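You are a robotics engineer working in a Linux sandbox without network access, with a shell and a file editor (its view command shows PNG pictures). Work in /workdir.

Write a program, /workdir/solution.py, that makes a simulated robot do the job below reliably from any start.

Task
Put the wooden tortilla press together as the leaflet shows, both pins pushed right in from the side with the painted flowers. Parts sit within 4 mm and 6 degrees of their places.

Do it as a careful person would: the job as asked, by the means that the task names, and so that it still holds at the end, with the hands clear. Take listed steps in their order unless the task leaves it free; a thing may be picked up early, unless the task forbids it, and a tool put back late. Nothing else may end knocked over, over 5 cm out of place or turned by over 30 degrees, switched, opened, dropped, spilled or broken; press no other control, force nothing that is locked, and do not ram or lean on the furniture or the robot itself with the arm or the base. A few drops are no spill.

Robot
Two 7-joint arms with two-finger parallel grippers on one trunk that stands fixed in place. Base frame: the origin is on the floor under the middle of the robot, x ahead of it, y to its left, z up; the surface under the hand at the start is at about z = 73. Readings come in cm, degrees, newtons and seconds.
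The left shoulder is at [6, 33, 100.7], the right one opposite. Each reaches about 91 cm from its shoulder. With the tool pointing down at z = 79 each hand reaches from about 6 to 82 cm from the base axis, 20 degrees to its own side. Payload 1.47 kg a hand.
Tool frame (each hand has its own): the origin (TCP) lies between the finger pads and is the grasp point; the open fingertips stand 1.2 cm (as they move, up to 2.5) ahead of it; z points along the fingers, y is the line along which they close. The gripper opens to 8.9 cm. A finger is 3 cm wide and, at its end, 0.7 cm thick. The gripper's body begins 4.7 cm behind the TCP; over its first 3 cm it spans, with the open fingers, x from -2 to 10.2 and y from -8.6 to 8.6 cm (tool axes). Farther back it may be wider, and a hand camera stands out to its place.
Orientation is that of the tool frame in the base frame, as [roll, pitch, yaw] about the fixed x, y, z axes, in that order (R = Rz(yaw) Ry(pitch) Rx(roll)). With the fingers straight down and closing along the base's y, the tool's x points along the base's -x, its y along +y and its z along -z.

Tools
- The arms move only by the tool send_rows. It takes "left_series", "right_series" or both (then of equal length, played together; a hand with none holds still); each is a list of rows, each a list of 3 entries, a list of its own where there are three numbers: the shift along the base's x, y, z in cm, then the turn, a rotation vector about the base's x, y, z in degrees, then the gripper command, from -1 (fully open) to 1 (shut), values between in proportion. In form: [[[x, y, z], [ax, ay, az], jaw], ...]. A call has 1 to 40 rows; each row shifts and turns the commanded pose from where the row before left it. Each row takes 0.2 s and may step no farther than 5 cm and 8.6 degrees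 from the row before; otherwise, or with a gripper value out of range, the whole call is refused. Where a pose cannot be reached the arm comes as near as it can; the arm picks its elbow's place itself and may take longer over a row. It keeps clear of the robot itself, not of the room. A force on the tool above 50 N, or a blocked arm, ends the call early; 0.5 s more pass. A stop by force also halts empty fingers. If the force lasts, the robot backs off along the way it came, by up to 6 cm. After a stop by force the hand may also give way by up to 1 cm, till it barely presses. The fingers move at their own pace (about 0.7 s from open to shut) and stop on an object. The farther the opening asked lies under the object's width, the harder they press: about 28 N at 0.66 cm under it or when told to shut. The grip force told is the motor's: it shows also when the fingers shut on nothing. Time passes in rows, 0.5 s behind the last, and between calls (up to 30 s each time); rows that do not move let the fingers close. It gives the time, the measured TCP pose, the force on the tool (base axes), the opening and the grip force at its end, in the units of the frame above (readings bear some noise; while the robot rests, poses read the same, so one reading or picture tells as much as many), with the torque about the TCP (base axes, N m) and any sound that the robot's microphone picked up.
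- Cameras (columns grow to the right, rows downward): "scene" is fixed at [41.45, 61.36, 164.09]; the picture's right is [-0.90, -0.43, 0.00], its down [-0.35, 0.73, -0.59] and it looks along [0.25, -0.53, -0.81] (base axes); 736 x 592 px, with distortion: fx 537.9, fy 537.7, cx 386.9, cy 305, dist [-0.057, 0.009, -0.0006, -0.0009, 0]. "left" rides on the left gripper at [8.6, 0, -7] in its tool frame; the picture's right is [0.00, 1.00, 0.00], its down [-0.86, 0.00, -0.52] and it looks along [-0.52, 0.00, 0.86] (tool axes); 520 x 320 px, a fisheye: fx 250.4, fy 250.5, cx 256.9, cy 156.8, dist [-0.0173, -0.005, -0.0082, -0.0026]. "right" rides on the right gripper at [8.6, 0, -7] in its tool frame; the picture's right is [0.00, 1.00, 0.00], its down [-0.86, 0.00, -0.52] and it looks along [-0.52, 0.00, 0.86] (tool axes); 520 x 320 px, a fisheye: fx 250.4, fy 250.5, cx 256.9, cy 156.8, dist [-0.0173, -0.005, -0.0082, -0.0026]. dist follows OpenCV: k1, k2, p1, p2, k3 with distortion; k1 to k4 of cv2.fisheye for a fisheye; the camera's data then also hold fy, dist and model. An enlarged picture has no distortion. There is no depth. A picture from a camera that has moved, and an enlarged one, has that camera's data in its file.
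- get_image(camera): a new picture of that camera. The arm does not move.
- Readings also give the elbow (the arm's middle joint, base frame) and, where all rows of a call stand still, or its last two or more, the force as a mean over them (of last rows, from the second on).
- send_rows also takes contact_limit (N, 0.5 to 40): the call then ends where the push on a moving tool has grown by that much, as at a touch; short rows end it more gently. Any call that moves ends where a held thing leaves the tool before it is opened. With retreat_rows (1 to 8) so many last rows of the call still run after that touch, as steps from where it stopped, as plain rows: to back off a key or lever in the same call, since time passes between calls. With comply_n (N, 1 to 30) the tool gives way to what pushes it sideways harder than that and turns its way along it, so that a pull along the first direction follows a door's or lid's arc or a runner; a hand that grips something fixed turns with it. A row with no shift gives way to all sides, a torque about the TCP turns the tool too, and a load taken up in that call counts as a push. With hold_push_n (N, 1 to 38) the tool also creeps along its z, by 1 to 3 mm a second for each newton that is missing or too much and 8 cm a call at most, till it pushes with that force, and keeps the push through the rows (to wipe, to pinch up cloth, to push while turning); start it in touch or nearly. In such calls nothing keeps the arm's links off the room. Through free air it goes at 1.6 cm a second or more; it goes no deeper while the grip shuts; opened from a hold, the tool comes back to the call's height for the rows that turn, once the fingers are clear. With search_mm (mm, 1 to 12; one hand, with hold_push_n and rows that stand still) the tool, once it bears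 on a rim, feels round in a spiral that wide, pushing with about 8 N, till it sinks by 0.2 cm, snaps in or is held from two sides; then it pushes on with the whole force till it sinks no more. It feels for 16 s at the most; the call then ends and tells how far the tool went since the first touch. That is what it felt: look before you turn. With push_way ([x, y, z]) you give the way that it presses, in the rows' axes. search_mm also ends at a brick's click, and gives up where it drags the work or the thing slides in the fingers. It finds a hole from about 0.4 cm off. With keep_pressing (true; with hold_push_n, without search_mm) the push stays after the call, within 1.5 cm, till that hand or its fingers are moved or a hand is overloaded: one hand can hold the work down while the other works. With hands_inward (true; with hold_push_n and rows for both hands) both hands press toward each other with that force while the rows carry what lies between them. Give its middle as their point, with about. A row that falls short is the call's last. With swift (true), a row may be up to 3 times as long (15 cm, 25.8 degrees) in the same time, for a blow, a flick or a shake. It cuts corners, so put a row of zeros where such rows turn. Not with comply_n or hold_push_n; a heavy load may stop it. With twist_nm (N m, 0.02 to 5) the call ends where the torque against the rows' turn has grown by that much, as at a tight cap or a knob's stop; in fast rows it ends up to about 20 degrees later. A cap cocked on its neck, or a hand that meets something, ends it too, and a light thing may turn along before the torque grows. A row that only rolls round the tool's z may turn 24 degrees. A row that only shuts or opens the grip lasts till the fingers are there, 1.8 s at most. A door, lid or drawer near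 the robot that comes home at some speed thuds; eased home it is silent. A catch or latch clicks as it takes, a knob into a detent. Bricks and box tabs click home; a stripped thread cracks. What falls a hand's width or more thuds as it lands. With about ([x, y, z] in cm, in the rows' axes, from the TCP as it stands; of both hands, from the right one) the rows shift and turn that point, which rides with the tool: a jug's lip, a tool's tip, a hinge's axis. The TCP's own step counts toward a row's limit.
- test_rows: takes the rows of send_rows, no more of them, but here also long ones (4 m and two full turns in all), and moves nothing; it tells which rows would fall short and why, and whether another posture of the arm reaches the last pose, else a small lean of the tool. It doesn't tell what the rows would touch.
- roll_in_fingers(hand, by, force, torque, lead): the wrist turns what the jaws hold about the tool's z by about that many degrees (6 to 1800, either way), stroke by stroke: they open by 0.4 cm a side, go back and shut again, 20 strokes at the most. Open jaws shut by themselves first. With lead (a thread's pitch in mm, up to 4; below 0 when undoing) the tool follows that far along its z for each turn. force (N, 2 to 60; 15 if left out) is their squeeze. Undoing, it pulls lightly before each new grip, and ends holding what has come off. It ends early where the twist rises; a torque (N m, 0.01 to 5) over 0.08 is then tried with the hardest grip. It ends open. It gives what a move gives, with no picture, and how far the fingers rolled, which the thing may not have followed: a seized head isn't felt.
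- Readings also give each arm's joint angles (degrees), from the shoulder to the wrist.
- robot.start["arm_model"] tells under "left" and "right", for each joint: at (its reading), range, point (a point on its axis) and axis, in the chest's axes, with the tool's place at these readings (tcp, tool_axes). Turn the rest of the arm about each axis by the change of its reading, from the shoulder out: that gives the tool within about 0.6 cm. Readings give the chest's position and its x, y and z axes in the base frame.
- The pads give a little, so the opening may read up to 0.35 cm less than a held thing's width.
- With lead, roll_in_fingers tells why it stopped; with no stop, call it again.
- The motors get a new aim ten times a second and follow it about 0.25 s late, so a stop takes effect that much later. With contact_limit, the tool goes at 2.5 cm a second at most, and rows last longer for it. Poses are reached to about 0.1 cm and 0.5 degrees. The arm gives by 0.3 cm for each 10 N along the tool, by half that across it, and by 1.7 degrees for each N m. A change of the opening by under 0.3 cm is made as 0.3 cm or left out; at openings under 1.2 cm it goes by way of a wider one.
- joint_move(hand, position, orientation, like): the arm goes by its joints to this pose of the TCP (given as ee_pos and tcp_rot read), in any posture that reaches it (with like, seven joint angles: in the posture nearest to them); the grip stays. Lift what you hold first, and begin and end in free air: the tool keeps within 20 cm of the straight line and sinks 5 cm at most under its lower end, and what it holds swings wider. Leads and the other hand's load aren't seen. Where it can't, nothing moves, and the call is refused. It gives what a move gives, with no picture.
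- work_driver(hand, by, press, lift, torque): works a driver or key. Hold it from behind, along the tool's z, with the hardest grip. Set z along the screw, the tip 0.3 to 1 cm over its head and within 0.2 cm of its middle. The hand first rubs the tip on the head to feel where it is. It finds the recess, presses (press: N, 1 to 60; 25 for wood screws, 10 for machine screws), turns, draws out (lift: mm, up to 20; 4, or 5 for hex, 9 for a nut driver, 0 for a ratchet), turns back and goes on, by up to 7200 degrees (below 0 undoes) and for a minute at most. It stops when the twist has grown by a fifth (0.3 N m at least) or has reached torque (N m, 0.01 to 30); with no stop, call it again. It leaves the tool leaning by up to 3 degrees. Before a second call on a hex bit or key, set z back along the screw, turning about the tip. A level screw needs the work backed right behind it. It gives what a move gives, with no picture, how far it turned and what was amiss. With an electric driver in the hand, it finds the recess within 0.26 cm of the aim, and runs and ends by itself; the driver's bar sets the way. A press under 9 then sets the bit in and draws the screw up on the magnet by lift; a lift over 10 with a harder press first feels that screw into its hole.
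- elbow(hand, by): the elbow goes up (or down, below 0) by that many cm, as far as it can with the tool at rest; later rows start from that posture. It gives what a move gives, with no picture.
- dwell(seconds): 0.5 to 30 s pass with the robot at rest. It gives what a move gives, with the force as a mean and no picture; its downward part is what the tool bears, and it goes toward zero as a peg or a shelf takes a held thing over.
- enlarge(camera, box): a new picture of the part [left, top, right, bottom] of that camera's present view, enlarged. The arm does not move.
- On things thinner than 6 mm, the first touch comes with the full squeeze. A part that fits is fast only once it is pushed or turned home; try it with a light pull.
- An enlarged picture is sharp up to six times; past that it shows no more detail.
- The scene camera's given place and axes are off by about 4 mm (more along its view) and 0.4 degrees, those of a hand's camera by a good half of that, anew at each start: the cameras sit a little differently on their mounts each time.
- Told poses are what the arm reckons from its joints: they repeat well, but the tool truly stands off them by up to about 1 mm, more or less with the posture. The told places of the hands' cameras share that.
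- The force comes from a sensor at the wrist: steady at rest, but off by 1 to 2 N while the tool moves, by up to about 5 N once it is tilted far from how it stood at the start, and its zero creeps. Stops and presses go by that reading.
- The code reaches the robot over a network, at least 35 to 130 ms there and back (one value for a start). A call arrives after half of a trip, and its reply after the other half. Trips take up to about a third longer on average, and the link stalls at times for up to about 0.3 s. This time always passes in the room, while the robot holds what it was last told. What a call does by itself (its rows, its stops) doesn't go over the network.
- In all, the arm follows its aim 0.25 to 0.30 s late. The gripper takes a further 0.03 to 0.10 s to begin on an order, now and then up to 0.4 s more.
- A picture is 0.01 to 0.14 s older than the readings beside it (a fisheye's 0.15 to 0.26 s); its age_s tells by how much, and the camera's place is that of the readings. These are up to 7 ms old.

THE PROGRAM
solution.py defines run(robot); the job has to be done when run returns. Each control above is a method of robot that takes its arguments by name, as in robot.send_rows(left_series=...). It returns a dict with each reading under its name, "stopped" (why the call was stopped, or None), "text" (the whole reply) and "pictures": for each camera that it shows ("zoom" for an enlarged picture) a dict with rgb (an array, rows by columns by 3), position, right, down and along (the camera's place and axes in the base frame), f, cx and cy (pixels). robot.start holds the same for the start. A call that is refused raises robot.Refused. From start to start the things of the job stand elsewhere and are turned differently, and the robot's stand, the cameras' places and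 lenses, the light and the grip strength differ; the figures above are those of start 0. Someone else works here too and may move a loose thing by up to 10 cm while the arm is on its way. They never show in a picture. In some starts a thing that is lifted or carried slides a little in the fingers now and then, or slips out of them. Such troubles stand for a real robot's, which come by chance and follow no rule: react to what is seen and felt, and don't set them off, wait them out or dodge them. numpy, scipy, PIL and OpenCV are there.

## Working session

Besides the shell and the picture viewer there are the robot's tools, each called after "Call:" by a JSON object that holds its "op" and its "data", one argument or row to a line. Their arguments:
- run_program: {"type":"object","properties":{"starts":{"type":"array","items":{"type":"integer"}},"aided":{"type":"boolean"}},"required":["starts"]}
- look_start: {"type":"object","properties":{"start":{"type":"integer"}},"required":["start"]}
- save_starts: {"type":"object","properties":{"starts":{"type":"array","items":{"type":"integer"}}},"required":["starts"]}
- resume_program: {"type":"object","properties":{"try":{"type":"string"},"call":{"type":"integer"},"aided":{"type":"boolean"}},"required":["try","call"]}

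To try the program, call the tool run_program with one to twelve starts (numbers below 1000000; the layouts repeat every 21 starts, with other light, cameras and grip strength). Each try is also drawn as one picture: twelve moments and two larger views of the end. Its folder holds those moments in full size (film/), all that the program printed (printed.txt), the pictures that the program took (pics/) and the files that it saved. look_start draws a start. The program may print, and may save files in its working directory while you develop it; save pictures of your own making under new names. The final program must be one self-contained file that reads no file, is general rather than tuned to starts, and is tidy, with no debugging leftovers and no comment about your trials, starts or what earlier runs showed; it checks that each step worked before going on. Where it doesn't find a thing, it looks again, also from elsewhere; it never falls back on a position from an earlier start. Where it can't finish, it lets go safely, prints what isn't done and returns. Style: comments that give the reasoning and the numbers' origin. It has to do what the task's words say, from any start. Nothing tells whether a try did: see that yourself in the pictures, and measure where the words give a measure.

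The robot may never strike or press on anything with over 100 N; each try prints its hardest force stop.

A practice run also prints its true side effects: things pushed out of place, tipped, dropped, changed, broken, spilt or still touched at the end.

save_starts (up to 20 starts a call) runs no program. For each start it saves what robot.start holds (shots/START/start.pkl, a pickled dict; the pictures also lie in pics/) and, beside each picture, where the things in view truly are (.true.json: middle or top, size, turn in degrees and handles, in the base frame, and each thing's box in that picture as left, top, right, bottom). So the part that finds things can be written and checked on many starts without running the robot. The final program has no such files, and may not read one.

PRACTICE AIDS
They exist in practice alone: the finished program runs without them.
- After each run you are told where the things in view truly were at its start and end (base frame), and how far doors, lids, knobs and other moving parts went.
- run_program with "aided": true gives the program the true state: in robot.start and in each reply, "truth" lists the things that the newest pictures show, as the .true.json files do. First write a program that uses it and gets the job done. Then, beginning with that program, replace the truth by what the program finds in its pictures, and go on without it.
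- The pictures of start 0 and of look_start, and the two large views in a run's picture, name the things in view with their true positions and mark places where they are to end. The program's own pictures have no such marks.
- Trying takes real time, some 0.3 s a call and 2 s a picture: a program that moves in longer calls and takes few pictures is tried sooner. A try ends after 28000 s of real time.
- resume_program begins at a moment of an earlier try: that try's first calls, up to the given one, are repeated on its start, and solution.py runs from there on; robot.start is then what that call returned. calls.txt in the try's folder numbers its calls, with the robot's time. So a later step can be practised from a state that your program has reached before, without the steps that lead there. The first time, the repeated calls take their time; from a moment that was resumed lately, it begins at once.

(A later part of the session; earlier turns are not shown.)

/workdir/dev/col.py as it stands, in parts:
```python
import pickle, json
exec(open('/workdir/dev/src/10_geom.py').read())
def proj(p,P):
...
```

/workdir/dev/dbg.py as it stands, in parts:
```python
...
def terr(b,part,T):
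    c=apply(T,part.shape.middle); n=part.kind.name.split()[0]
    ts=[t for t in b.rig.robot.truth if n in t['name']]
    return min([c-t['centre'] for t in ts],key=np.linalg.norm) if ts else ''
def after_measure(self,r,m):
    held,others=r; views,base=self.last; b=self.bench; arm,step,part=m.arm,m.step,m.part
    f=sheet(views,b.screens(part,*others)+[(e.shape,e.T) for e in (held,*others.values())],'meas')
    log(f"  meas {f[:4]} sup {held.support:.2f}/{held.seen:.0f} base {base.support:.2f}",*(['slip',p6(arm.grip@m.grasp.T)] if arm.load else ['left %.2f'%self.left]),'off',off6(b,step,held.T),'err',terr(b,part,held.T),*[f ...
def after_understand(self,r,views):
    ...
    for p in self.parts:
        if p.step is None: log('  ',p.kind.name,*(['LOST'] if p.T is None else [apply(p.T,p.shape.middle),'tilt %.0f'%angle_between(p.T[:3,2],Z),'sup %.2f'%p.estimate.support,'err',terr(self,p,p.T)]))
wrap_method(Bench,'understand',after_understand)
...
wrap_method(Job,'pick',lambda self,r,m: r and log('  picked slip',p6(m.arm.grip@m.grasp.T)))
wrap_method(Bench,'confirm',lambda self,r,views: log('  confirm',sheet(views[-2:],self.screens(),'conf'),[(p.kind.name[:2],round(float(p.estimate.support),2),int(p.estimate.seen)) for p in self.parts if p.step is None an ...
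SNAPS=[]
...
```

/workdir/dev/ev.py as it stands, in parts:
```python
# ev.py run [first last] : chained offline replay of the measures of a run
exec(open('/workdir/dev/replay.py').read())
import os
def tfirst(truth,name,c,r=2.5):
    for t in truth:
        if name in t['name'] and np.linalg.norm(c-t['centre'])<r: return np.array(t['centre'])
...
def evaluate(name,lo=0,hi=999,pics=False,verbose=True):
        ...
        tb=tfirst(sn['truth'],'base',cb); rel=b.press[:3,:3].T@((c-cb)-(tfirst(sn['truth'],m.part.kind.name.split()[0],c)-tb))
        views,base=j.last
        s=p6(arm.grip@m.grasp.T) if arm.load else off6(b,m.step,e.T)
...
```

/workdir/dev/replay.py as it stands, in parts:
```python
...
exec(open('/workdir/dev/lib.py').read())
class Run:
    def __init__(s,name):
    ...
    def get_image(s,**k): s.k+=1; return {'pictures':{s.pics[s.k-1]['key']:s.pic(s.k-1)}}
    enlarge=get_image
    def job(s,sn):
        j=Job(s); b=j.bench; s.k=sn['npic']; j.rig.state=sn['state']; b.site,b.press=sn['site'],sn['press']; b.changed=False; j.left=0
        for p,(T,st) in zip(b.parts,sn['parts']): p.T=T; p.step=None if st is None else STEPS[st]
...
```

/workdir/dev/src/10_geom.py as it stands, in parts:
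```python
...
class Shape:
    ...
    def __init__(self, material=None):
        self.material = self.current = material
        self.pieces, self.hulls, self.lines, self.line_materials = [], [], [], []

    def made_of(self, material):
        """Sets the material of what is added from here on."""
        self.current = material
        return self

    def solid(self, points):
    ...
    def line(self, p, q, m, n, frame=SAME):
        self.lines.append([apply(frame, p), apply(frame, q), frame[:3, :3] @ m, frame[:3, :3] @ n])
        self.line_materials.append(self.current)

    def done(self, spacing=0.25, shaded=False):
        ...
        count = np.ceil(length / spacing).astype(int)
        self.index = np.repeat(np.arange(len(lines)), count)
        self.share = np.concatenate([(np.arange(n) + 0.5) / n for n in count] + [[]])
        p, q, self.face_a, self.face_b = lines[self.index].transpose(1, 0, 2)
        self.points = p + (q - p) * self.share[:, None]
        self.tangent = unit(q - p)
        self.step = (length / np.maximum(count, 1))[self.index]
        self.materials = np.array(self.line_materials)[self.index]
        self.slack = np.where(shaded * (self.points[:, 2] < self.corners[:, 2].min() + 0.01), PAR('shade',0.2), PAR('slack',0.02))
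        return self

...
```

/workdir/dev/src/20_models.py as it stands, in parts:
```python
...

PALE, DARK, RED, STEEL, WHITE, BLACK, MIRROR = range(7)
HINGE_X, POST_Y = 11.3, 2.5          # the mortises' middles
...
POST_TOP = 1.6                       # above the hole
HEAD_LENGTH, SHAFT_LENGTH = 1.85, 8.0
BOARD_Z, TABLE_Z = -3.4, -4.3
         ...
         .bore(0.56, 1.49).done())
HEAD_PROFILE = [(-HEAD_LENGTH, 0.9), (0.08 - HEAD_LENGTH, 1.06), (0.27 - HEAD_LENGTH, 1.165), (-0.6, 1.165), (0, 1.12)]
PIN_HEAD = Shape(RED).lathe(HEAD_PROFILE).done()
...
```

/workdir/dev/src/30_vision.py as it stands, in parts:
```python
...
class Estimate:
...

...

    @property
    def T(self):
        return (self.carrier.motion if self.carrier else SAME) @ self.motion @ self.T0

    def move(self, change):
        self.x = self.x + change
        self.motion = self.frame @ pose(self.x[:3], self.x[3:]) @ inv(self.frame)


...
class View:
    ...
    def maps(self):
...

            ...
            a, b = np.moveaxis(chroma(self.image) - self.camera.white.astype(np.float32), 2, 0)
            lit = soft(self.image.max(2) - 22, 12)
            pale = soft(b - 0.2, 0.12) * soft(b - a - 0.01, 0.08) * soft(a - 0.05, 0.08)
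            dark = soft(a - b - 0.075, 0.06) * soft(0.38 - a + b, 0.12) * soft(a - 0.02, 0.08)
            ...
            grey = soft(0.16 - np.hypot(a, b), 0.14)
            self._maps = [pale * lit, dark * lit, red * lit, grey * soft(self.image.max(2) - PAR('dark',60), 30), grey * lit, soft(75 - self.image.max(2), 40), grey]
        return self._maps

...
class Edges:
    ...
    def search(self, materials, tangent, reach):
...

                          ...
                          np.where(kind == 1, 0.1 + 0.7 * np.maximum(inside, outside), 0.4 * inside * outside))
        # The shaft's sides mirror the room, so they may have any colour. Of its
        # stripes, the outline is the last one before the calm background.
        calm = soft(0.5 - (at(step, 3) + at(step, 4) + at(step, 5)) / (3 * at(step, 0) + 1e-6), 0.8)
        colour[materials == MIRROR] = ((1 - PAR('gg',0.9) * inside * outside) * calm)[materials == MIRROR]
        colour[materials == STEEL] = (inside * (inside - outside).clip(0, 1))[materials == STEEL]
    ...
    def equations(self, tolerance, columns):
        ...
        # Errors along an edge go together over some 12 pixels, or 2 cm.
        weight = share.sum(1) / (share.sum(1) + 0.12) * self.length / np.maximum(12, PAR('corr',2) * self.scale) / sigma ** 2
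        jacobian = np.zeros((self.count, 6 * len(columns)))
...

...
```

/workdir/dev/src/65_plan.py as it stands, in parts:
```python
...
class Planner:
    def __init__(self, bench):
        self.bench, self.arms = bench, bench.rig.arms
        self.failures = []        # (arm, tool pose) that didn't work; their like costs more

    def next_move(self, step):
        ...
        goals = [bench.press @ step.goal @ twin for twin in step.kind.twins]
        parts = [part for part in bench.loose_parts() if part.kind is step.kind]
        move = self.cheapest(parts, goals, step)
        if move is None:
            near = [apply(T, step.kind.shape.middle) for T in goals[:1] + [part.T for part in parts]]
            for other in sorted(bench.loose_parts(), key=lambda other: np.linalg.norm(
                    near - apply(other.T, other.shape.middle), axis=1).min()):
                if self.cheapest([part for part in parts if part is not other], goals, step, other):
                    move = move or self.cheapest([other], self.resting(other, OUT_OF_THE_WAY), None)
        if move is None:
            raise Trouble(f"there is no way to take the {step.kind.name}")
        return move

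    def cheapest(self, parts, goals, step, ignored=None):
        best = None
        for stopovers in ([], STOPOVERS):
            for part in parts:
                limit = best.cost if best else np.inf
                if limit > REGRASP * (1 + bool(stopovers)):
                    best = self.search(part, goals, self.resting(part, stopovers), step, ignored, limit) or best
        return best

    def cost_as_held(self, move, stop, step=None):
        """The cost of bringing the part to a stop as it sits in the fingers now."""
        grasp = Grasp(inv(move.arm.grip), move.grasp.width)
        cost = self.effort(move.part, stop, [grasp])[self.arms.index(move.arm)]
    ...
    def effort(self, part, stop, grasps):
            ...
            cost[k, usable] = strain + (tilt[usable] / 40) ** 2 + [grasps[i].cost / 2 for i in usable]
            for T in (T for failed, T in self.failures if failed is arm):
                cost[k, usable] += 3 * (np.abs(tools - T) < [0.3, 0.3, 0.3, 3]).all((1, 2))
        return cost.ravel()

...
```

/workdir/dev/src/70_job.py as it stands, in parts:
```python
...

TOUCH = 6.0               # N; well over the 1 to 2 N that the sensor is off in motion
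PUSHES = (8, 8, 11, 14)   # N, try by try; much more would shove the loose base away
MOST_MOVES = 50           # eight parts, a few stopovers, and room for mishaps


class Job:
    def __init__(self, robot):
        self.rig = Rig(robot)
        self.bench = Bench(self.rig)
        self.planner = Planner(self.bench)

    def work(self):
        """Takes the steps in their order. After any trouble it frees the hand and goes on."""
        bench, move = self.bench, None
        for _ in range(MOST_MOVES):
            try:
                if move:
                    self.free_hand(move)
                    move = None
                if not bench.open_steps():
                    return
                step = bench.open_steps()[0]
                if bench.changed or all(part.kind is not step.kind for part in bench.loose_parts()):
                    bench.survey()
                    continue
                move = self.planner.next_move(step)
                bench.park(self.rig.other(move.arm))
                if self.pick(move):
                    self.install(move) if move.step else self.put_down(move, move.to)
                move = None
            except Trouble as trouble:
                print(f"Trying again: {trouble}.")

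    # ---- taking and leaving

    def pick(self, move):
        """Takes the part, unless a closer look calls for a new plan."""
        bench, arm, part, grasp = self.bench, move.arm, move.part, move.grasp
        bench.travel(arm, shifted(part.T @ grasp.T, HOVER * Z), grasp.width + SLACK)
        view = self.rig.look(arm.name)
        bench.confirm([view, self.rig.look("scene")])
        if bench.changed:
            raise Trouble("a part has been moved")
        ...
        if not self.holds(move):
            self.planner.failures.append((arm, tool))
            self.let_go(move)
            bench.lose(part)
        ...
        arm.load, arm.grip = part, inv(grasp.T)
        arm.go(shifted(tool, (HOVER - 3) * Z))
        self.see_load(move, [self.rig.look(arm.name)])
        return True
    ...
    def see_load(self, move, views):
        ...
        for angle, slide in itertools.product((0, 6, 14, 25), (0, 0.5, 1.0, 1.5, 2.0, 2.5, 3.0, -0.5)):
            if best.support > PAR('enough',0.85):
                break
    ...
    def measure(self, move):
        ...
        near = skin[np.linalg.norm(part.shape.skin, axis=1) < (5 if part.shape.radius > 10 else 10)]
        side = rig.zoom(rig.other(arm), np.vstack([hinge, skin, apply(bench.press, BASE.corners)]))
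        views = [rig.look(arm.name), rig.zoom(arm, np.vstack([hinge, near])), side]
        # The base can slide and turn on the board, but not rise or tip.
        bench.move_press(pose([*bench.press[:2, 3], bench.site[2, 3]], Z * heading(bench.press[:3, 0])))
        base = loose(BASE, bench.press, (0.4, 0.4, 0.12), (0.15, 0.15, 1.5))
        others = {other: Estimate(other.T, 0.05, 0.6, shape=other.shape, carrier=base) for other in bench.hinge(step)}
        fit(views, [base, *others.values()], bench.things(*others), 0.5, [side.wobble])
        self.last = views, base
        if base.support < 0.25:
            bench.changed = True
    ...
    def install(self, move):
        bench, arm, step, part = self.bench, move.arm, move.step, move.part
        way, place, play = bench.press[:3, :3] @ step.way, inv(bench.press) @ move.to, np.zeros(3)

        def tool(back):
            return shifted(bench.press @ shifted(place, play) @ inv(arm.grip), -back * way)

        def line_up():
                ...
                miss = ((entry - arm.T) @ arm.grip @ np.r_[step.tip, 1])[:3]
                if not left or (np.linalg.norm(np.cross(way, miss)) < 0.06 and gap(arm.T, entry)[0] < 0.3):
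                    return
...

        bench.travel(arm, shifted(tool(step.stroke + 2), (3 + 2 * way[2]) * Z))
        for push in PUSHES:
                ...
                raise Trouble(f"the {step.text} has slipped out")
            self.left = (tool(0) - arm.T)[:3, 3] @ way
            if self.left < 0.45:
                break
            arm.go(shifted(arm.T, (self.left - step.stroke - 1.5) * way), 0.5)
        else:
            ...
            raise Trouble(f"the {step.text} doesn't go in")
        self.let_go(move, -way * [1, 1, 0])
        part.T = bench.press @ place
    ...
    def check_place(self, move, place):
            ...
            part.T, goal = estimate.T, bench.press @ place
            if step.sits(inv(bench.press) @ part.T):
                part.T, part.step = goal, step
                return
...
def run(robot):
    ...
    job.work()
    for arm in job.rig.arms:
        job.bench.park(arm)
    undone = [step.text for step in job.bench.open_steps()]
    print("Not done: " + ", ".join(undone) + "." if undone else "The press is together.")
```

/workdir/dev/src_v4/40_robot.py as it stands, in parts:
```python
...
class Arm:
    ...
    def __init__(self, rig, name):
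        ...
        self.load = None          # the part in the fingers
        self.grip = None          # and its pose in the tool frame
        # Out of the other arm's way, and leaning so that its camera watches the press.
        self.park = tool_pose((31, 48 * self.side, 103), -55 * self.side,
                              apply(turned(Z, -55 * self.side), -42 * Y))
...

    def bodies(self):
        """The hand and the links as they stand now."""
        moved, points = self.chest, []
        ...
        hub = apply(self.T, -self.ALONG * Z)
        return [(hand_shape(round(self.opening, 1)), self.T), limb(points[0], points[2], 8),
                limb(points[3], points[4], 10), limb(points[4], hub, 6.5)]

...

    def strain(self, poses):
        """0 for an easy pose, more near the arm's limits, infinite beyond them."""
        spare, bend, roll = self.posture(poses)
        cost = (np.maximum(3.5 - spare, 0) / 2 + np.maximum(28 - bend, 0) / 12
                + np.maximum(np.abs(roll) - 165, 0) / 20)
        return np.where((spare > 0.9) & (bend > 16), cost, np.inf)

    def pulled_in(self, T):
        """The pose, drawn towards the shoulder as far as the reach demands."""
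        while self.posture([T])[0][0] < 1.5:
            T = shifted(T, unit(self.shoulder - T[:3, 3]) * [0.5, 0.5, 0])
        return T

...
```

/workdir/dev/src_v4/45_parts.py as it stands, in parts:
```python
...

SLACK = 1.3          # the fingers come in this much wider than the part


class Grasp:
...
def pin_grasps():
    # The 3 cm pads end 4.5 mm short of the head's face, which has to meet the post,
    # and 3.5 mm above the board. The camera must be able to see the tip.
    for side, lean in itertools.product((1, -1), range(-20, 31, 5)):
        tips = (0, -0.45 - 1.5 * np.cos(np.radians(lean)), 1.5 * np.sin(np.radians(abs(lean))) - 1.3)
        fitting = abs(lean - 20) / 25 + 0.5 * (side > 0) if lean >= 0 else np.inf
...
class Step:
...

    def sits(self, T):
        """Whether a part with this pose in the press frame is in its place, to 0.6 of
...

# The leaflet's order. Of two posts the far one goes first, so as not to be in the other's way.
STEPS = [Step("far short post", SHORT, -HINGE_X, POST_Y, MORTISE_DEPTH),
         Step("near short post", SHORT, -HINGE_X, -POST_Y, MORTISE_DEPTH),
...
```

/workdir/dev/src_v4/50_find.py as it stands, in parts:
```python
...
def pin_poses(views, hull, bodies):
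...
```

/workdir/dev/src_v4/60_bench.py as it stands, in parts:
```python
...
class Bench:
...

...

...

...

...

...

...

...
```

View /tmp/a.png

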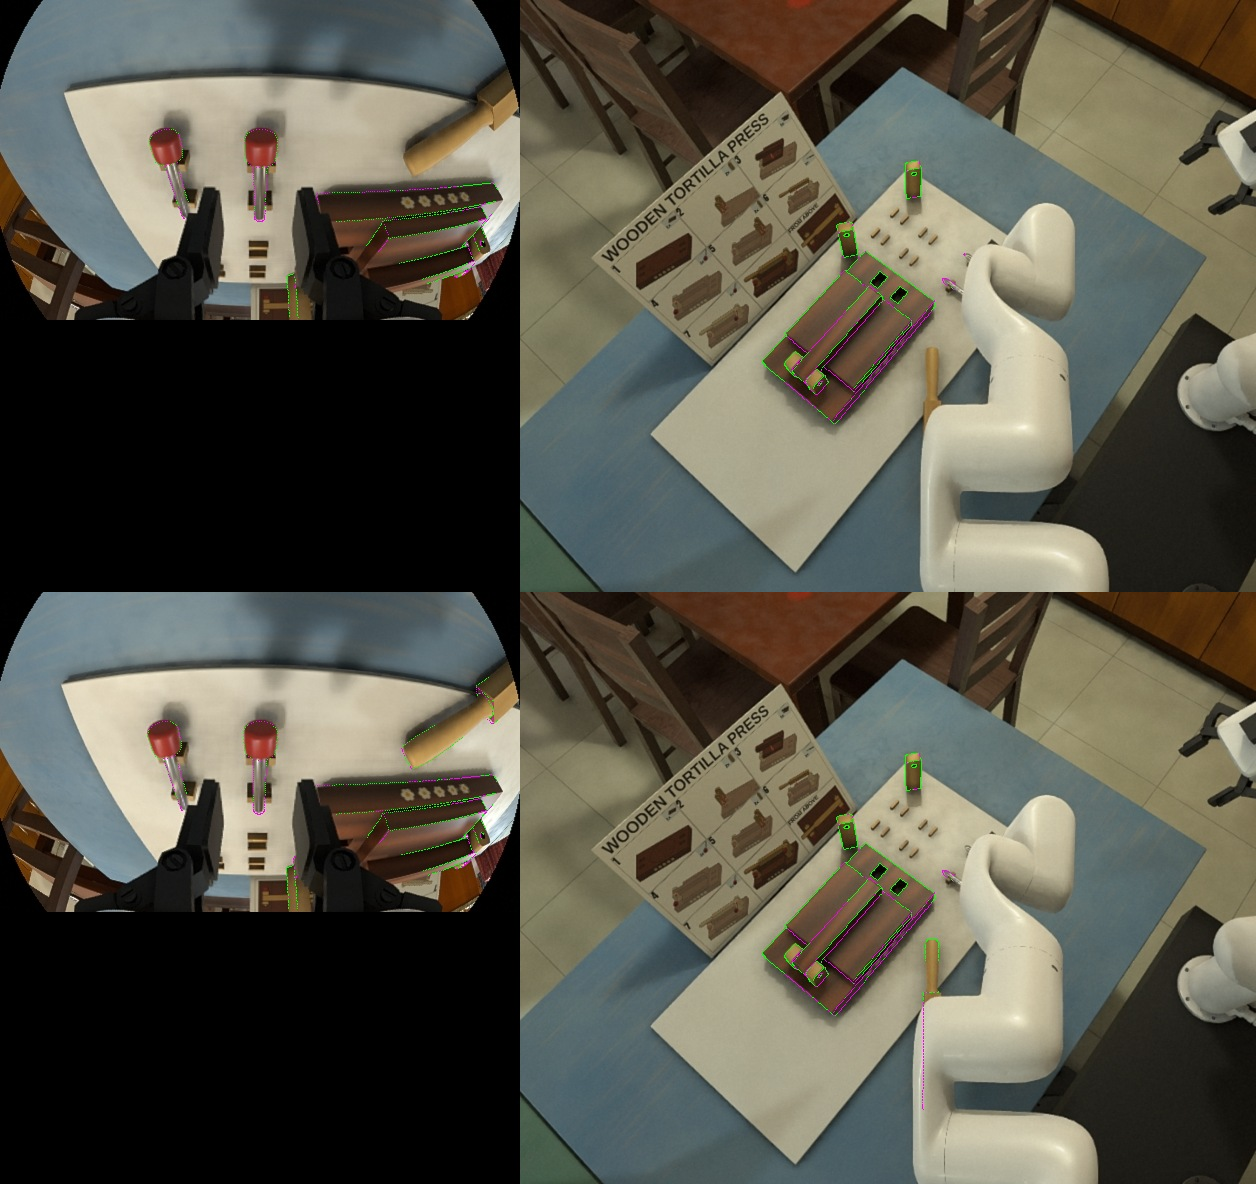

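```bash
cd /workdir && cat > /tmp/p.py <<'E'
import sys; sys.path.insert(0,'/workdir/dev')
from sub import *
sub('10_geom.py','''import os
def PAR(name,default): return float(os.environ.get(name,default))
''','',"PAR('shade',0.2), PAR('slack',0.02))","0.2, 0.02)")
sub('30_vision.py',"PAR('corr',2)","2","PAR('gg',0.9)","0.9",
'''            self._maps = [pale * lit, dark * lit, red * lit, grey * soft(self.image.max(2) - PAR('dark',60), 30), grey * lit, soft(75 - self.image.max(2), 40), grey]''',
'''            self._maps = {PALE: pale * lit, DARK: dark * lit, RED: red * lit, WHITE: grey * lit, MIRROR: grey,
                          STEEL: grey * soft(value - 60, 30), BLACK: soft(75 - value, 40)}''',
'''            lit = soft(self.image.max(2) - 22, 12)
''','''            value = self.image.max(2)
            lit = soft(value - 22, 12)
''')
sub('50_find.py','view.maps[STEEL]','view.maps[MIRROR]')
sub('20_models.py','HEAD_LENGTH, SHAFT_LENGTH = 1.85, 8.0','SHAFT_LENGTH = 7.82',
'PALE, DARK, RED, STEEL, WHITE, BLACK, MIRROR = range(7)','PALE, DARK, RED, MIRROR, STEEL, WHITE, BLACK = range(7)')
between('20_models.py','HEAD_PROFILE =','\n\n\n# ----','''HEAD_PROFILE = [(-2.0, 0.9), (-1.92, 1.06), (-1.73, 1.165), (-0.75, 1.165), (-0.15, 1.12), (0, 0.95)]
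PIN_HEAD = Shape(RED).lathe(HEAD_PROFILE).done()
PIN = (Shape(RED).lathe(HEAD_PROFILE)
       .lathe([(0, 0.5), (SHAFT_LENGTH - 0.52, 0.5), (SHAFT_LENGTH, 0.17)]).done())
# The shaft's sides mirror the room; its tip, as the hand sees it, is plain grey.
PIN.materials[PIN.points[:, 1] > 0.01] = MIRROR
PIN.materials[PIN.points[:, 1] > SHAFT_LENGTH - 0.53] = STEEL''')
sub('10_geom.py','''        self.material = self.current = material
        self.pieces, self.hulls, self.lines, self.line_materials = [], [], [], []

    def made_of(self, material):
        """Sets the material of what is added from here on."""
        self.current = material
        return self
''','''        self.material, self.pieces, self.hulls, self.lines = material, [], [], []
''','''        self.line_materials.append(self.current)
''','','np.array(self.line_materials)[self.index]','np.full(len(self.points), self.material)',
'''        self.index = np.repeat(np.arange(len(lines)), count)
        self.share = np.concatenate([(np.arange(n) + 0.5) / n for n in count] + [[]])
        p, q, self.face_a, self.face_b = lines[self.index].transpose(1, 0, 2)
        self.points = p + (q - p) * self.share[:, None]
''','''        index = np.repeat(np.arange(len(lines)), count)
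        share = np.concatenate([(np.arange(n) + 0.5) / n for n in count] + [[]])
        p, q, self.face_a, self.face_b = lines[index].transpose(1, 0, 2)
        self.points = p + (q - p) * share[:, None]
''','(length / np.maximum(count, 1))[self.index]','(length / np.maximum(count, 1))[index]')
sub('30_vision.py','''        # The shaft's sides mirror the room, so they may have any colour. Of its
        # stripes, the outline is the last one before the calm background.
''','''        # A mirror may have any colour. Of its stripes, the outline is the last
        # one before the calm background.
''')
sub('45_parts.py','pads end 4.5 mm short','pads end 6 mm short','-0.45 - 1.5 * np.cos','-0.6 - 1.5 * np.cos')
between('45_parts.py','    def sits(self, T):',"\n\n# The leaflet's order",'''    def off(self, T):
        """How far a part with this pose in the press frame is from its place:
        (cm, degrees). How a pin is turned about itself doesn't matter."""
        off = inv(self.goal) @ T
        turn = (angle_between(off[:3, 1], Y) if self.kind is PIN_KIND
                else min(gap(off, twin)[1] for twin in self.kind.twins))
        return np.array([max(gap(off, SAME, point)[0] for point in (0 * Z, self.kind.shape.middle)), turn])

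    def begun(self, T):
        """Whether such a part is in its place at least part of the way."""
        back = np.clip((self.goal - T)[:3, 3] @ self.way, 0, self.stroke)
        return (self.off(shifted(T, back * self.way)) < 1.5 * ALLOWED).all()
''')
sub('45_parts.py','''SLACK = 1.3          # the fingers come in this much wider than the part
''','''SLACK = 1.3                       # the fingers come in this much wider than the part
ALLOWED = np.array([0.4, 6.0])    # cm and degrees off its place, from the task
''')
# ---- arms
sub('40_robot.py','''limb(points[0], points[2], 8),
                limb(points[3], points[4], 10)''','''limb(points[0], points[3], 12),
                limb(points[3], points[4], 10)''',
'''        self.grip = None          # and its pose in the tool frame
''','''        self.grip = None          # and its pose in the tool frame
        self.failures = []        # tool poses that didn't work out
''','''    def bodies(self):
''','''    @property
    def force(self):
        return self.reading("ft_force")

    def bodies(self):
''')
between('40_robot.py','    def strain(self','    def pulled_in','''    def strain(self, poses):
        """0 for an easy pose, more near the arm's limits, the parked other hand
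        or a pose that has failed, and infinite beyond the limits."""
        spare, bend, roll = self.posture(poses)
        apart = np.linalg.norm(poses[:, :3, 3] - 12 * poses[:, :3, 2] - self.rig.other(self).park[:3, 3], axis=1)
        cost = (np.maximum(3.5 - spare, 0) / 2 + np.maximum(28 - bend, 0) / 12
                + np.maximum(np.abs(roll) - 165, 0) / 20 + np.maximum(36 - apart, 0) / 4)
        for T in self.failures:
            cost += 3 * (np.abs(poses - T) < [0.3, 0.3, 0.3, 4]).all((1, 2))
        return np.where((spare > 0.9) & (bend > 16) & (apart > 28), cost, np.inf)

''')
sub('65_plan.py','''        self.failures = []        # (arm, tool pose) that didn't work; their like costs more
''','','''            for T in (T for failed, T in self.failures if failed is arm):
                cost[k, usable] += 3 * (np.abs(tools - T) < [0.3, 0.3, 0.3, 3]).all((1, 2))
''','')
between('65_plan.py','        parts = [part for part in bench.loose_parts() if part.kind is step.kind]','    def cheapest','''        parts = [part for part in bench.loose_parts() if part.kind is step.kind]
        approach = [(step.kind.shape, bench.press @ shifted(step.goal, -back * step.way))
                    for back in (0, step.stroke + 2)]
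        blocking = [part for part in bench.loose_parts() if min(clearances(part.shape, part.T, approach)) < 0.6]
        if len(blocking) == 1 and blocking[0] in parts:
            parts, blocking = blocking, []
        move = None if blocking else self.cheapest(parts, goals, step)
        if move is None and not blocking:
            # Perhaps a neighbour leaves no room for the hand.
            near = [apply(T, step.kind.shape.middle) for T in goals[:1] + [part.T for part in parts]]
            others = sorted(bench.loose_parts(), key=lambda other: np.linalg.norm(
                near - apply(other.T, other.shape.middle), axis=1).min())
            blocking = (other for other in others
                        if self.cheapest([part for part in parts if part is not other], goals, step, other))
        for other in blocking:
            move = self.cheapest([other], self.resting(other, OUT_OF_THE_WAY), None)
            if move:
                break
        if move is None:
            bench.changed = True
            raise Trouble(f"there is no way to take the {step.kind.name}")
        return move

''')
# ---- bench
sub('60_bench.py','''        raise Trouble(f"the {arm.name} arm finds no way")
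''','''        arm.failures.append(goal)
        raise Trouble(f"the {arm.name} arm finds no way")
''','''                if gap(arm.T, goal)[0] > 1:
''','''                if gap(arm.T, goal)[0] > 1:
                    arm.failures.append(goal)
''','''        part.estimate = best
''','''''','''            part.estimate = estimate
''','')
between('60_bench.py','    def understand(self','    def calibrate(self','''    def understand(self, views):
        first = self.site is None
        if first:
            self.find_site(views)
        else:
            self.find_base(views)
        self.confirm(views, self.parts)
        for step in self.open_steps():
            self.find_begun(step, views)
        hulls = {}
        # Big parts first, as they hide the small ones.
        for part in sorted(self.parts, key=lambda part: -part.shape.radius):
            if part.T is None:
                material = part.shape.material
                if material not in hulls:
                    hulls[material] = visual_hull(views, material, self.screens(), self.floors())
                self.find(part, views, hulls[material])
        if first:
            self.calibrate(views, 0.25)
            self.find_flowers(views)
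        for part in self.loose_parts():
            self.settle(part)
        self.changed = False

    def find_site(self, views):
        """The board, with all that is fixed on it and behind it, is laid out round the base."""
        # It is the brightest thing in front of the robot.
        learn_white(views, np.array([(x, y, TABLE_TOP) for x in range(40, 86) for y in range(-40, 41)]), [], 0.2)
        self.find_base(views)
        self.site = self.press
        board = [(x, y, BOARD_Z) for x in range(-34, 35) for y in range(-18, 15)]
        learn_white(views, apply(self.site, board), self.screens(), 0.5)
        self.calibrate(views, 0.8)

    def find_base(self, views):
        """Looks for the base where it was, if it has been seen before, and then all over the bench."""
        last = self.press
        yaw = -90 if last is None else heading(last[:3, 0])

        def lay(T):
            # Of its two like ends, each stays on its side.
            height = T[2, 3] if self.site is None else self.site[2, 3]
            self.move_press(pose([*T[:2, 3], height], Z * (yaw + wrap(2 * (heading(T[:3, 0]) - yaw)) / 2)))

        def fitted(T):
            lay(T)
            return fits(views, BASE, [self.press], self.things(), 1.0)

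        found = [] if last is None else fitted(last)
        if not found or found[0].support < SEEN_WELL:
            for T in better_half(likely_poses(visual_hull(views, DARK, []), BASE, SAME, 4)):
                found += fitted(T)
        base = max(found, key=lambda estimate: estimate.support, default=None)
        if base is None or base.support < 0.3:
            self.move_press(last)
            raise Trouble("the base isn't to be seen")
        lay(base.T)

    def find_flowers(self, views):
        """They are cream on the dark wood, in the middle of one long side."""
        patch, shares = np.mgrid[-4.5:4.5:0.2, -8.62:-8:1, -2.2:-1.2:0.2].reshape(3, -1).T, []
        sides = [self.site, self.site @ turned(Z, 180)]
        for T in sides:
            values, seen = np.moveaxis([view.lookup(view.maps[DARK], apply(T, patch), self.screens())
                                        for view in views], 1, 0)
            # A side that no camera sees counts as half-way between plain and painted.
            shares.append((((1 - values) * seen).sum() + 0.25 * 50) / (seen.sum() + 50))
        self.press = sides[np.argmax(shares)]

    def find_begun(self, step, views):
        """Looks whether a lost part is in a step's place, wholly or part of the way."""
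        part = next((part for part in self.parts if part.T is None and part.kind is step.kind), None)
        if part:
            poses = [self.press @ shifted(step.goal, -back * step.way) for back in np.arange(0, step.stroke)]
            best = fits(views, part.shape, poses, self.screens())[0]
            T = inv(self.press) @ best.T
            if best.support > SEEN_WELL and step.begun(T):
                part.T, part.step = best.T, step if (step.off(T) < 0.8 * ALLOWED).all() else None

''')
between('60_bench.py','    def confirm(self',None,'''    def confirm(self, views, parts):
        """Forgets those of the parts that are in sight but no longer where they were."""
        for part in parts:
            if part.T is not None:
                estimate = loose(part.shape, part.T, 0.15, 1.5)
                fit(views, [estimate], self.screens(part), 0.25)
                if estimate.seen > 2 * part.shape.radius and estimate.support < 0.25:
                    self.lose(part)
''')
# ---- job
between('70_job.py','TOUCH = 6.0','    # ---- taking and leaving','''TOUCH = 6.0               # N; well over the 1 to 2 N that the sensor is off in motion
PUSHES = (8, 8, 11, 14)   # N, try by try
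GENTLE = 4.5              # N; pushed sideways with 5.5 N or more, the loose base slides away
MOST_MOVES = 50           # eight parts, a few stopovers, and room for mishaps
MOST_SURVEYS = 4          # in a row, before a part counts as gone


class Job:
    def __init__(self, robot):
        self.rig = Rig(robot)
        self.bench = Bench(self.rig)
        self.planner = Planner(self.bench)

    def work(self):
        """Takes the steps in their order. After any trouble it frees the hand and goes on."""
        bench, move, surveys = self.bench, None, 0
        for left in range(MOST_MOVES, -3, -1):
            try:
                if move:
                    self.free_hand(move)
                    move = None
                step = next(iter(bench.open_steps()), None)
                if not step or left <= 0 or surveys == MOST_SURVEYS:
                    if self.finish() or not step:
                        break
                elif bench.changed or all(part.kind is not step.kind for part in bench.loose_parts()):
                    surveys += 1
                    bench.survey()
                else:
                    move, surveys = self.planner.next_move(step), 0
                    bench.park(self.rig.other(move.arm))
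                    if self.pick(move):
                        self.install(move) if move.step else self.put_down(move, move.to)
                    move = None
            except (Trouble, self.rig.robot.Refused) as trouble:
                print(f"Trying again: {trouble}.")

''')
sub('70_job.py','''                if not step or left <= 0 or surveys == MOST_SURVEYS:
                    if self.finish() or not step:
                        break
''','''                if left <= 0 or surveys > MOST_SURVEYS or not step:
                    for arm in self.rig.arms:
                        bench.park(arm)
                    if step or self.inspect():
                        return
''','''                    move, surveys = self.planner.next_move(step), 0
''','''                    move = self.planner.next_move(step)
                    surveys = 0
''','''    # ---- taking and leaving
''','''    def inspect(self):
        """With the hands away, sees from both sides that all is still in its place."""
        bench = self.bench
        outline = np.vstack([apply(part.T, part.shape.corners) for part in bench.parts])
        views = [self.rig.zoom(arm, outline) for arm in self.rig.arms]
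        base = loose(BASE, bench.press, (0.4, 0.4, 0.1), (0.1, 0.1, 1.5))
        fit(views, [base], bench.things(), 0.5, [view.wobble for view in views])
        bench.move_press(base.T)
        bench.confirm(views, bench.parts)
        return not bench.open_steps()

    # ---- taking and leaving
''','''        bench.confirm([view, self.rig.look("scene")])
''','''        bench.confirm([view, self.rig.look("scene")], bench.loose_parts())
''','''            self.planner.failures.append((arm, tool))
''','''            arm.failures.append(tool)
''','''        arm.go(shifted(tool, (HOVER - 3) * Z))
''','''        for step in bench.open_steps():
            if step.kind is part.kind and step.begun(inv(bench.press) @ part.T):
                # It sticks in the press, and comes out the way it went in.
                tool = shifted(tool, (bench.press @ step.goal - part.T)[:3, 3]
                               - (step.stroke + 1) * bench.press[:3, :3] @ step.way)
                if arm.go(tool, 0.5, contact_limit=PUSHES[-1]):
                    self.let_go(move)
                    raise Trouble(f"the {step.text} is stuck")
        arm.go(shifted(tool, (HOVER - 3) * Z))
''',"PAR('enough',0.85)","0.85",
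'''        side = rig.zoom(rig.other(arm), np.vstack([hinge, skin, apply(bench.press, BASE.corners)]))
        views = [rig.look(arm.name), rig.zoom(arm, np.vstack([hinge, near])), side]
''','''        side = rig.zoom(rig.other(arm), np.vstack([hinge, skin, apply(bench.press, BASE.corners)]))
        views = [rig.look(arm.name), rig.zoom(arm, np.vstack([hinge, near])),
                 side, rig.zoom(rig.other(arm), np.vstack([hinge, near]))]
        views[-1].wobble = side.wobble
''','''        self.last = views, base
''','','''            if step.sits(inv(bench.press) @ part.T):
''','''            if (step.off(inv(bench.press) @ part.T) < 0.6 * ALLOWED).all():
''','''    for arm in job.rig.arms:
        job.bench.park(arm)
''','')
between('70_job.py','        bench.travel(arm, shifted(tool(step.stroke + 2), (3','        self.let_go(move, -way','''        def left():
            return (tool(0) - arm.T)[:3, 3] @ way

        def shake_in(back, push):
            # A chamfer locks on a rim by friction; 7 mm of advance in small circles shake it past.
            arm.follow([shifted(tool(back - 0.022 * k), apply(turned(way, 45 * k), 0.03 * min(k, 32 - k, 4) * across))
                        for k in range(33)], contact_limit=push)

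        def feed_pin(push):
            # Only the short shakes are firm, at each of its three holes, so the base can't be shoved far.
            free, load = arm.force, 0
            for _ in range(4):
                arm.go(tool(-0.3), 0.3, contact_limit=GENTLE - load)
                if left() > 0.45:
                    shake_in(left(), push)
                load = max((free - arm.force) @ way, 0)
                if left() < 0.45 or load > GENTLE - 1.5:
                    return

        bench.travel(arm, shifted(tool(step.stroke + 2), (3 + 2 * way[2]) * Z))
        for push in PUSHES:
            line_up()
            if step.kind is PIN_KIND:
                feed_pin(push)
            else:
                if step.kind in (SHORT, TALL):
                    shake_in(step.stroke + 0.2, push)
                arm.go(tool(-0.2), 0.3, contact_limit=push)
            if not self.holds(move):
                raise Trouble(f"the {step.text} has slipped out")
            if left() < 0.45:
                break
            arm.go(shifted(arm.T, (left() - step.stroke - 1.5) * way), 0.5)
        else:
            arm.failures.append(tool(0))
            raise Trouble(f"the {step.text} doesn't go in")
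''')
sub('70_job.py','''        way, place, play = bench.press[:3, :3] @ step.way, inv(bench.press) @ move.to, np.zeros(3)

        def tool(back):
            return shifted(bench.press @ shifted(place, play) @ inv(arm.grip), -back * way)
''','''        place, play = inv(bench.press) @ move.to, np.zeros(3)

        def way():
            return bench.press[:3, :3] @ step.way

        def tool(back, aside=0 * Z):
            return bench.press @ shifted(place, play + aside - back * step.way) @ inv(arm.grip)
''','np.cross(way, miss)','np.cross(way(), miss)','(tool(0) - arm.T)[:3, 3] @ way\n','(tool(0) - arm.T)[:3, 3] @ way()\n',
'''shifted(tool(back - 0.022 * k), apply(turned(way, 45 * k), 0.03 * min(k, 32 - k, 4) * across))''','''tool(back - 0.022 * k, apply(turned(step.way, 45 * k), 0.03 * min(k, 32 - k, 4) * X))''',
'(free - arm.force) @ way,','(free - arm.force) @ way(),','(3 + 2 * way[2])','(3 + 2 * step.way[2])','- 1.5) * way)','- 1.5) * way())','-way * [1, 1, 0]','-way() * [1, 1, 0]')
# ---- dev tools
s=open('/workdir/dev/dbg.py').read()
s=s.replace("CUR={}\n","""CUR={}; FITS=[]
_fit=fit
def fit(views,targets,*a,**k):
    _fit(views,targets,*a,**k); FITS.append((views,targets)); del FITS[:-400]
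def last_fit(p):
    return next((e for _,ts in FITS[::-1] for e in ts if e.shape is p.shape and gap(e.T,p.T,p.shape.middle)[0]<.7),Estimate(SAME,0,0))
""")
s=s.replace("held,others=r; views,base=self.last;","held,others=r; views=FITS[-1][0]; base=FITS[-1][1][1];").replace("['left %.2f'%self.left]","['free']").replace("p.estimate.support,'err'","last_fit(p).support,'err'")
s=s.replace("lambda self,r,views: log('  confirm',sheet(views[-2:],self.screens(),'conf'),[(p.kind.name[:2],round(float(p.estimate.support),2),int(p.estimate.seen)) for p in self.parts if p.step is None and hasattr(p,'estimate') and p.estimate]))",
 "lambda self,r,views,parts: log('  confirm',sheet(views[-2:],self.screens(),'conf'),*[f'{p.kind.name[:2]}:'+('LOST' if p.T is None else '%.2f/%d'%(last_fit(p).support,last_fit(p).seen)) for p in parts]))")
s=s.replace("""    ts=[t for t in b.rig.robot.truth if n in t['name']]
    return min([c-t['centre'] for t in ts],key=np.linalg.norm) if ts else ''""","""    return next((c-t['centre'] for t in b.rig.robot.truth if n in t['name'] and np.linalg.norm(c-t['centre'])<2.5),'?')""")
open('/workdir/dev/dbg.py','w').write(s)
s=open('/workdir/dev/replay.py').read()
s=s.replace("class Run:","""FITS=[]
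_fit=fit
def fit(views,targets,*a,**k):
    _fit(views,targets,*a,**k); FITS.append((views,targets)); del FITS[:-400]
class Run:""").replace("    enlarge=get_image\n","""    def enlarge(s,**k):
        if s.old and s.k==s.k0+3: return {'pictures':{'zoom':s.pic(s.k0)}}
        return s.get_image()
""").replace("s.k=sn['npic'];","s.k=s.k0=sn['npic']; s.old='/017_' in s.dir;")
open('/workdir/dev/replay.py','w').write(s)
s=open('/workdir/dev/ev.py').read()
s=s.replace("views,base=j.last","views,base=FITS[-1][0],FITS[-1][1][1]")
open('/workdir/dev/ev.py','w').write(s)
E
python3 /tmp/p.py; export OMP_NUM_THREADS=1 OPENBLAS_NUM_THREADS=1; (python3 dev/ev.py 017_start5 > /tmp/e5.txt 2>&1 &  python3 dev/ev.py 017_start3 > /tmp/e3.txt 2>&1; wait); grep -h "'s pi\|^pin\|Error\|line" /tmp/e5.txt /tmp/e3.txt| cut -c1-150; cat dev/t3.py
```

```text
Still running in the background as job /tmp/bash_jobs.1000/82307109ffad (pid 4745).
```

```bash
cd /workdir && ps aux | grep "ev.py" | head; cat /tmp/e5.txt | tail -3; free -m; cat /tmp/bash_jobs.1000/82307109ffad/stderr
```

```text
agent     4776  0.0  0.0   4320  2664 ?        S    19:35   0:00 grep ev.py
               total        used        free      shared  buff/cache   available
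Mem:            3984         344        3664          13         194        3640
Swap:              0           0           0
```

```bash
cd /workdir; cat /tmp/bash_jobs.1000/82307109ffad/stdout; wc /tmp/e5.txt /tmp/e3.txt
```

```text
28 plate's pi l 0.85/ 56 b0.74 slip [-0.02 -0.03 -0.12 -0.15 -0.63 -0.64] rel [-0.01 -0.05  0.1 ] base [ 0.01 -0.01  0.08] [ 0.  -0.3  0.1] 0.3 0.7 0.
29 plate's pi l 0.67/ 56 b0.69 slip [-0.06  0.01 -0.07 -0.12 -0.51 -0.49] rel [-0.02 -0.05  0.06] base [-0.   -0.03  0.06] [ 0.1 -0.2  0.1] 0.2 0.7 0.
30 plate's pi l 0.69/ 56 b0.71 slip [-0.09  0.01 -0.08 -0.14 -0.42 -0.47] rel [0.07 0.02 0.01] base [0.01 0.04 0.07] [ 0.1 -0.2  0.1] 0.1 0.7 0.5 2.2s
31 plate's pi l 0.62/ 56 b0.71 slip [-0.05 -0.01 -0.13 -0.13 -0.55 -0.5 ] rel [ 0.03 -0.04  0.08] base [-0.02  0.01  0.07] [ 0.1 -0.2  0.1] 0.2 0.7 0.
32 plate's pi l 0.82/ 35 b0.73 off  [-0.04 -0.15  0.    1.21 -0.02 -0.38] rel [-0.02 -0.07  0.14] base [ 0.04 -0.07  0.05] [-0.2 -0.1  0.1] 0.4 0.6 0.
33 plate's pi l 0.78/ 35 b0.76 off  [-0.07 -0.02 -0.01  0.84 -0.42  0.51] rel [-0.09 -0.03  0.14] base [ 0.02 -0.05  0.01] [-0.  -0.1  0. ] 0.1 0.5 0.
57 lever's pi l 0.76/ 49 b0.73 slip [-0.02 -0.03 -0.3  -0.01 -0.24 -0.07] rel [0.06 0.01 0.04] base [ 0.04 -0.03  0.2 ] [-0.  -0.3  0.1] 0.9 0.7 0.6 2
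58 lever's pi l 0.84/ 48 b0.66 slip [-0.02  0.01 -0.25 -0.04 -0.1  -0.09] rel [0.01 0.05 0.09] base [ 0.04 -0.06  0.19] [-0.1 -0.3  0.1] 0.8 0.7 0.6 1
59 lever's pi l 0.84/ 48 b0.67 slip [ 0.   -0.02 -0.26 -0.04 -0.21 -0.11] rel [0.   0.02 0.07] base [ 0.04 -0.03  0.21] [-0.1 -0.3  0.1] 0.8 0.7 0.6 1
60 lever's pi l 0.80/ 34 b0.59 off  [ 0.05 -0.05 -0.02  0.26  0.34 -0.47] rel [-0.02 -0.    0.1 ] base [-0.04 -0.07  0.21] [-0.1 -0.2  0.1] 0.9 0.7 0.
pin        held 7 rel mean [ 0.02 -0.01  0.07] sd [0.03 0.04 0.03] rot rms [0.1  0.42 0.4 ] sup min 0.62
pin        free 3 rel mean [-0.05 -0.03  0.13] sd [0.03 0.03 0.02] rot rms [0.86 0.31 0.45] sup min 0.78
exec(open('/workdir/dev/offline.py').read())
for d in sys.argv[1:]:
    s=int(d.split('start')[1])
    rig,V,start=load_survey(d+'/survey.pkl'); truth=truth_of(s%21)
    t0=time.time(); b=Bench(rig); b.understand(V); o=f'{s} {time.time()-t0:.0f}s base {b.site[:3,3]} {heading(b.site[:3,0]):.1f}:'
    for p in b.parts:
        n=p.kind.name.split()[0]
        if p.T is None: o+=f' LOST {n} {p.estimate and p.estimate.support}'; continue
        c=apply(p.T,p.shape.middle); t=min([t for t in truth if n in t['name']],key=lambda t:np.linalg.norm(t['centre']-c))
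        k=2 if 'post' in p.kind.name else 1
        o+=f" {n[:2]} {p.estimate.support:.2f} {np.linalg.norm(c-t['centre'])*10:.1f}mm {wrap(k*(heading(p.T[:3,0])-t['yaw']))/k:.0f}/{angle_between(p.T[:3,2],Z):.0f};"
    print(o)
    pickle.dump((b.site,[p.T for p in b.parts]),open(f'/workdir/dev/tmp/found{s}.pkl','wb'))
   0    0    0 /tmp/e5.txt
  50 1395 6992 /tmp/e3.txt
  50 1395 6992 total
```

```bash
cd /workdir && python3 - <<'E'
for f in ('dbg.py','replay.py'):
    s=open('/workdir/dev/'+f).read()
    s=s.replace("FITS.append((views,targets)); del FITS[:-400]","FITS.append([views,targets]); del FITS[:-400]\n    if len(FITS)>1: FITS[-2][0]=None")
    open('/workdir/dev/'+f,'w').write(s)
E
cat dev/offline.py; cat > dev/t3.py <<'E'
exec(open('/workdir/dev/offline.py').read())
FITS=[]; _fit=fit
def fit(views,targets,*a,**k): _fit(views,targets,*a,**k); FITS.extend(targets)
for d in sys.argv[1:]:
    s=int(d.split('start')[1]); FITS.clear()
    rig,V,start=load_survey(d+'/survey.pkl'); truth=truth_of(s%21)
    t0=time.time(); b=Bench(rig); b.understand(V); o=f'{s} {time.time()-t0:.0f}s base {b.site[:3,3]} {heading(b.press[:3,0]):.1f}:'
    for p in b.parts:
        n=p.kind.name.split()[0]
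        if p.T is None: o+=f' LOST {n}'; continue
        e=next(e for e in FITS[::-1] if e.shape is p.shape and gap(e.T,p.T,p.shape.middle)[0]<.7)
        c=apply(p.T,p.shape.middle); t=min([t for t in truth if n in t['name']],key=lambda t:np.linalg.norm(t['centre']-c))
        k=2 if 'post' in p.kind.name else 1
        o+=f" {n[:2]} {e.support:.2f} {np.linalg.norm(c-t['centre'])*10:.1f}mm {wrap(k*(heading(p.T[:3,0])-t['yaw']))/k:.0f}/{angle_between(p.T[:3,2],Z):.0f};"
    print(o,flush=True)
    pickle.dump((b.site,[p.T for p in b.parts]),open(f'/workdir/dev/tmp/found{s}.pkl','wb'))
E
ls -d runs/00[67]_start*; export OMP_NUM_THREADS=1 OPENBLAS_NUM_THREADS=1; A=(runs/00[67]_start*/); (timeout 550 python3 dev/t3.py $(ls -d runs/00[67]_start* | grep -v png | sed -n '1~2p') > /tmp/a1.txt 2>&1 &  timeout 550 python3 dev/t3.py $(ls -d runs/00[67]_start* | grep -v png| sed -n '2~2p') > /tmp/a2.txt 2>&1; wait); cat /tmp/a1.txt /tmp/a2.txt
```

```text
exec(open('/workdir/dev/lib.py').read())
class Fake:
    def __init__(s,start): s.start=start
def load_survey(path):
    start,log=pickle.load(open(path,'rb'))
    rig=Rig(Fake(start)); views=[]
    for n,p,st in log:
        rig.state=st; views.append(rig.view(n,p))
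    return rig,views,start
def truth_of(s):
    t={}
    for f in glob.glob(f'/workdir/shots/{s}/pics/*.true.json'):
        for x in json.load(open(f))['things']: t[(x['name'],tuple(x['centre']))]=x
    return list(t.values())
def report(name,shape,e,truth):
    c=apply(e.T,shape.middle)
    t=min([t for t in truth if name in t['name'] and 'board' not in t['name']],key=lambda t:np.linalg.norm(t['centre']-c),default=None)
    print(f"  {name:6s} sup {e.support:.2f} seen {e.seen:5.0f}",c,f"yaw {heading(e.T[:3,0]):.1f} tilt {angle_between(e.T[:3,2],Z):.1f}", *(['err',c-t['centre'],f"dyaw {wrap(2*(heading(e.T[:3,0])-t['yaw']))/2:.1f} t{t['tilt']}"] if t else []))
runs/006_start0
runs/006_start17
runs/006_start4
runs/006_start8
runs/007_start0
runs/007_start1
runs/007_start10
runs/007_start11
runs/007_start12
runs/007_start13
runs/007_start2
runs/007_start3
runs/007_start5
runs/007_start6
runs/007_start7
runs/007_start9
0 38s base [70.65  4.83 77.24] -89.7: sh 0.86 1.0mm -0/0; sh 0.93 1.1mm -3/0; pl 0.81 3.2mm 0/0; pi 0.48 1.2mm -0/0; ta 0.94 1.6mm 1/0; ta 0.85 1.1mm 1/0; le 0.89 2.2mm 0/5; LOST pin
4 33s base [65.74 -5.24 77.28] -90.2: sh 0.87 1.2mm -0/0; sh 0.84 1.2mm 0/0; pl 0.81 1.6mm 0/0; pi 0.46 0.5mm 0/0; ta 0.92 1.7mm -1/0; ta 0.87 1.2mm 1/0; le 0.85 0.6mm -0/0; LOST pin
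0 34s base [70.59  4.79 77.29] -89.8: sh 0.93 0.5mm -1/0; sh 0.88 0.5mm 0/0; pl 0.85 2.1mm 0/0; LOST pin ta 0.94 0.3mm 1/0; ta 0.84 0.4mm 0/0; le 0.91 2.8mm 0/5; LOST pin
10 28s base [65.67 -0.22 77.33] -90.2: sh 0.90 2.1mm 0/0; sh 0.87 1.5mm 1/0; pl 0.83 1.1mm 0/0; pi 0.46 0.7mm -1/0; ta 0.89 1.4mm 0/0; ta 0.90 1.7mm 1/0; le 0.88 1.6mm 0/0; LOST pin
12 29s base [65.74  4.72 77.33] -90.1: sh 0.90 1.0mm 0/0; sh 0.85 1.0mm 0/0; pl 0.82 1.7mm -0/0; pi 0.46 1.4mm -0/0; ta 0.93 0.6mm 0/0; ta 0.82 0.8mm -1/0; le 0.90 0.9mm 0/0; LOST pin
2 28s base [65.78  9.8  77.28] -90.0: sh 0.89 0.9mm 0/0; sh 0.82 0.9mm -1/0; pl 0.76 1.6mm -0/0; LOST pin ta 0.88 0.4mm -2/0; ta 0.90 0.9mm -0/0; le 0.83 0.3mm 0/0; LOST pin
5 27s base [65.67 -0.2  77.38] -89.8: sh 0.90 1.5mm 1/0; sh 0.86 1.4mm 1/0; pl 0.81 1.8mm 0/0; LOST pin ta 0.94 1.2mm 0/0; ta 0.90 0.9mm -0/0; le 0.88 1.6mm 0/2; LOST pin
7 26s base [65.72 -0.22 77.31] -90.2: sh 0.91 1.3mm 0/0; sh 0.79 0.9mm -0/0; pl 0.75 1.1mm 0/0; LOST pin ta 0.86 0.9mm 1/0; ta 0.85 1.2mm -3/0; le 0.84 1.2mm -0/0; LOST pin
17 32s base [65.74 -0.29 77.23] -90.1: sh 0.92 1.0mm 0/0; sh 0.88 1.1mm 0/0; pl 0.87 1.8mm 0/0; LOST pin ta 0.94 1.2mm 1/0; ta 0.91 1.1mm -1/0; le 0.87 1.1mm 0/16; LOST pin
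8 36s base [65.69 -0.13 77.23] -89.7: sh 0.87 1.5mm 2/0; sh 0.78 2.9mm -0/90; pl 0.79 2.1mm 0/0; pi 0.45 2.8mm 1/4; ta 0.87 2.1mm -1/0; ta 0.85 1.6mm 2/0; le 0.83 0.9mm 0/0; pi 0.46 2.6mm -0/9;
1 31s base [70.74  4.76 77.38] -90.1: sh 0.87 1.5mm -1/0; sh 0.86 1.4mm 1/0; pl 0.83 1.3mm 0/0; LOST pin ta 0.94 1.2mm -1/0; ta 0.88 1.0mm 0/0; le 0.78 1.7mm 0/2; LOST pin
11 30s base [65.69 -0.09 77.38] -89.7: sh 0.92 2.1mm 1/0; sh 0.86 2.0mm -1/0; pl 0.78 1.7mm -0/0; LOST pin ta 0.90 1.8mm 1/0; ta 0.94 2.2mm 1/0; le 0.82 1.0mm 0/0; LOST pin
13 30s base [65.74 -5.24 77.33] -89.8: sh 0.85 1.3mm 1/0; sh 0.89 1.8mm 0/0; pl 0.85 1.0mm -0/0; LOST pin ta 0.82 1.0mm -0/0; ta 0.85 1.8mm 1/0; le 0.89 1.3mm 0/6; LOST pin
3 26s base [65.69 -0.22 77.26] -90.0: sh 0.96 0.6mm 0/0; sh 0.87 0.3mm -0/0; pl 0.79 1.0mm 0/0; pi 0.45 0.8mm 0/0; ta 0.87 0.7mm 0/0; ta 0.84 0.5mm 0/0; le 0.81 1.0mm -0/0; LOST pin
6 27s base [65.66 -0.29 77.4 ] -90.0: sh 0.90 1.7mm 1/0; sh 0.93 1.9mm 0/180; pl 0.89 1.8mm -0/0; pi 0.49 4.3mm 0/4; ta 0.93 1.2mm -0/0; ta 0.89 1.3mm 1/0; le 0.88 1.1mm -0/0; LOST pin
9 25s base [65.68 -5.34 77.27] -89.8: sh 0.94 2.1mm 0/0; sh 0.87 1.5mm 1/0; pl 0.79 2.2mm -0/0; LOST pin ta 0.89 1.0mm 1/0; ta 0.91 1.9mm 1/0; le 0.90 1.6mm 1/0; LOST pin
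```

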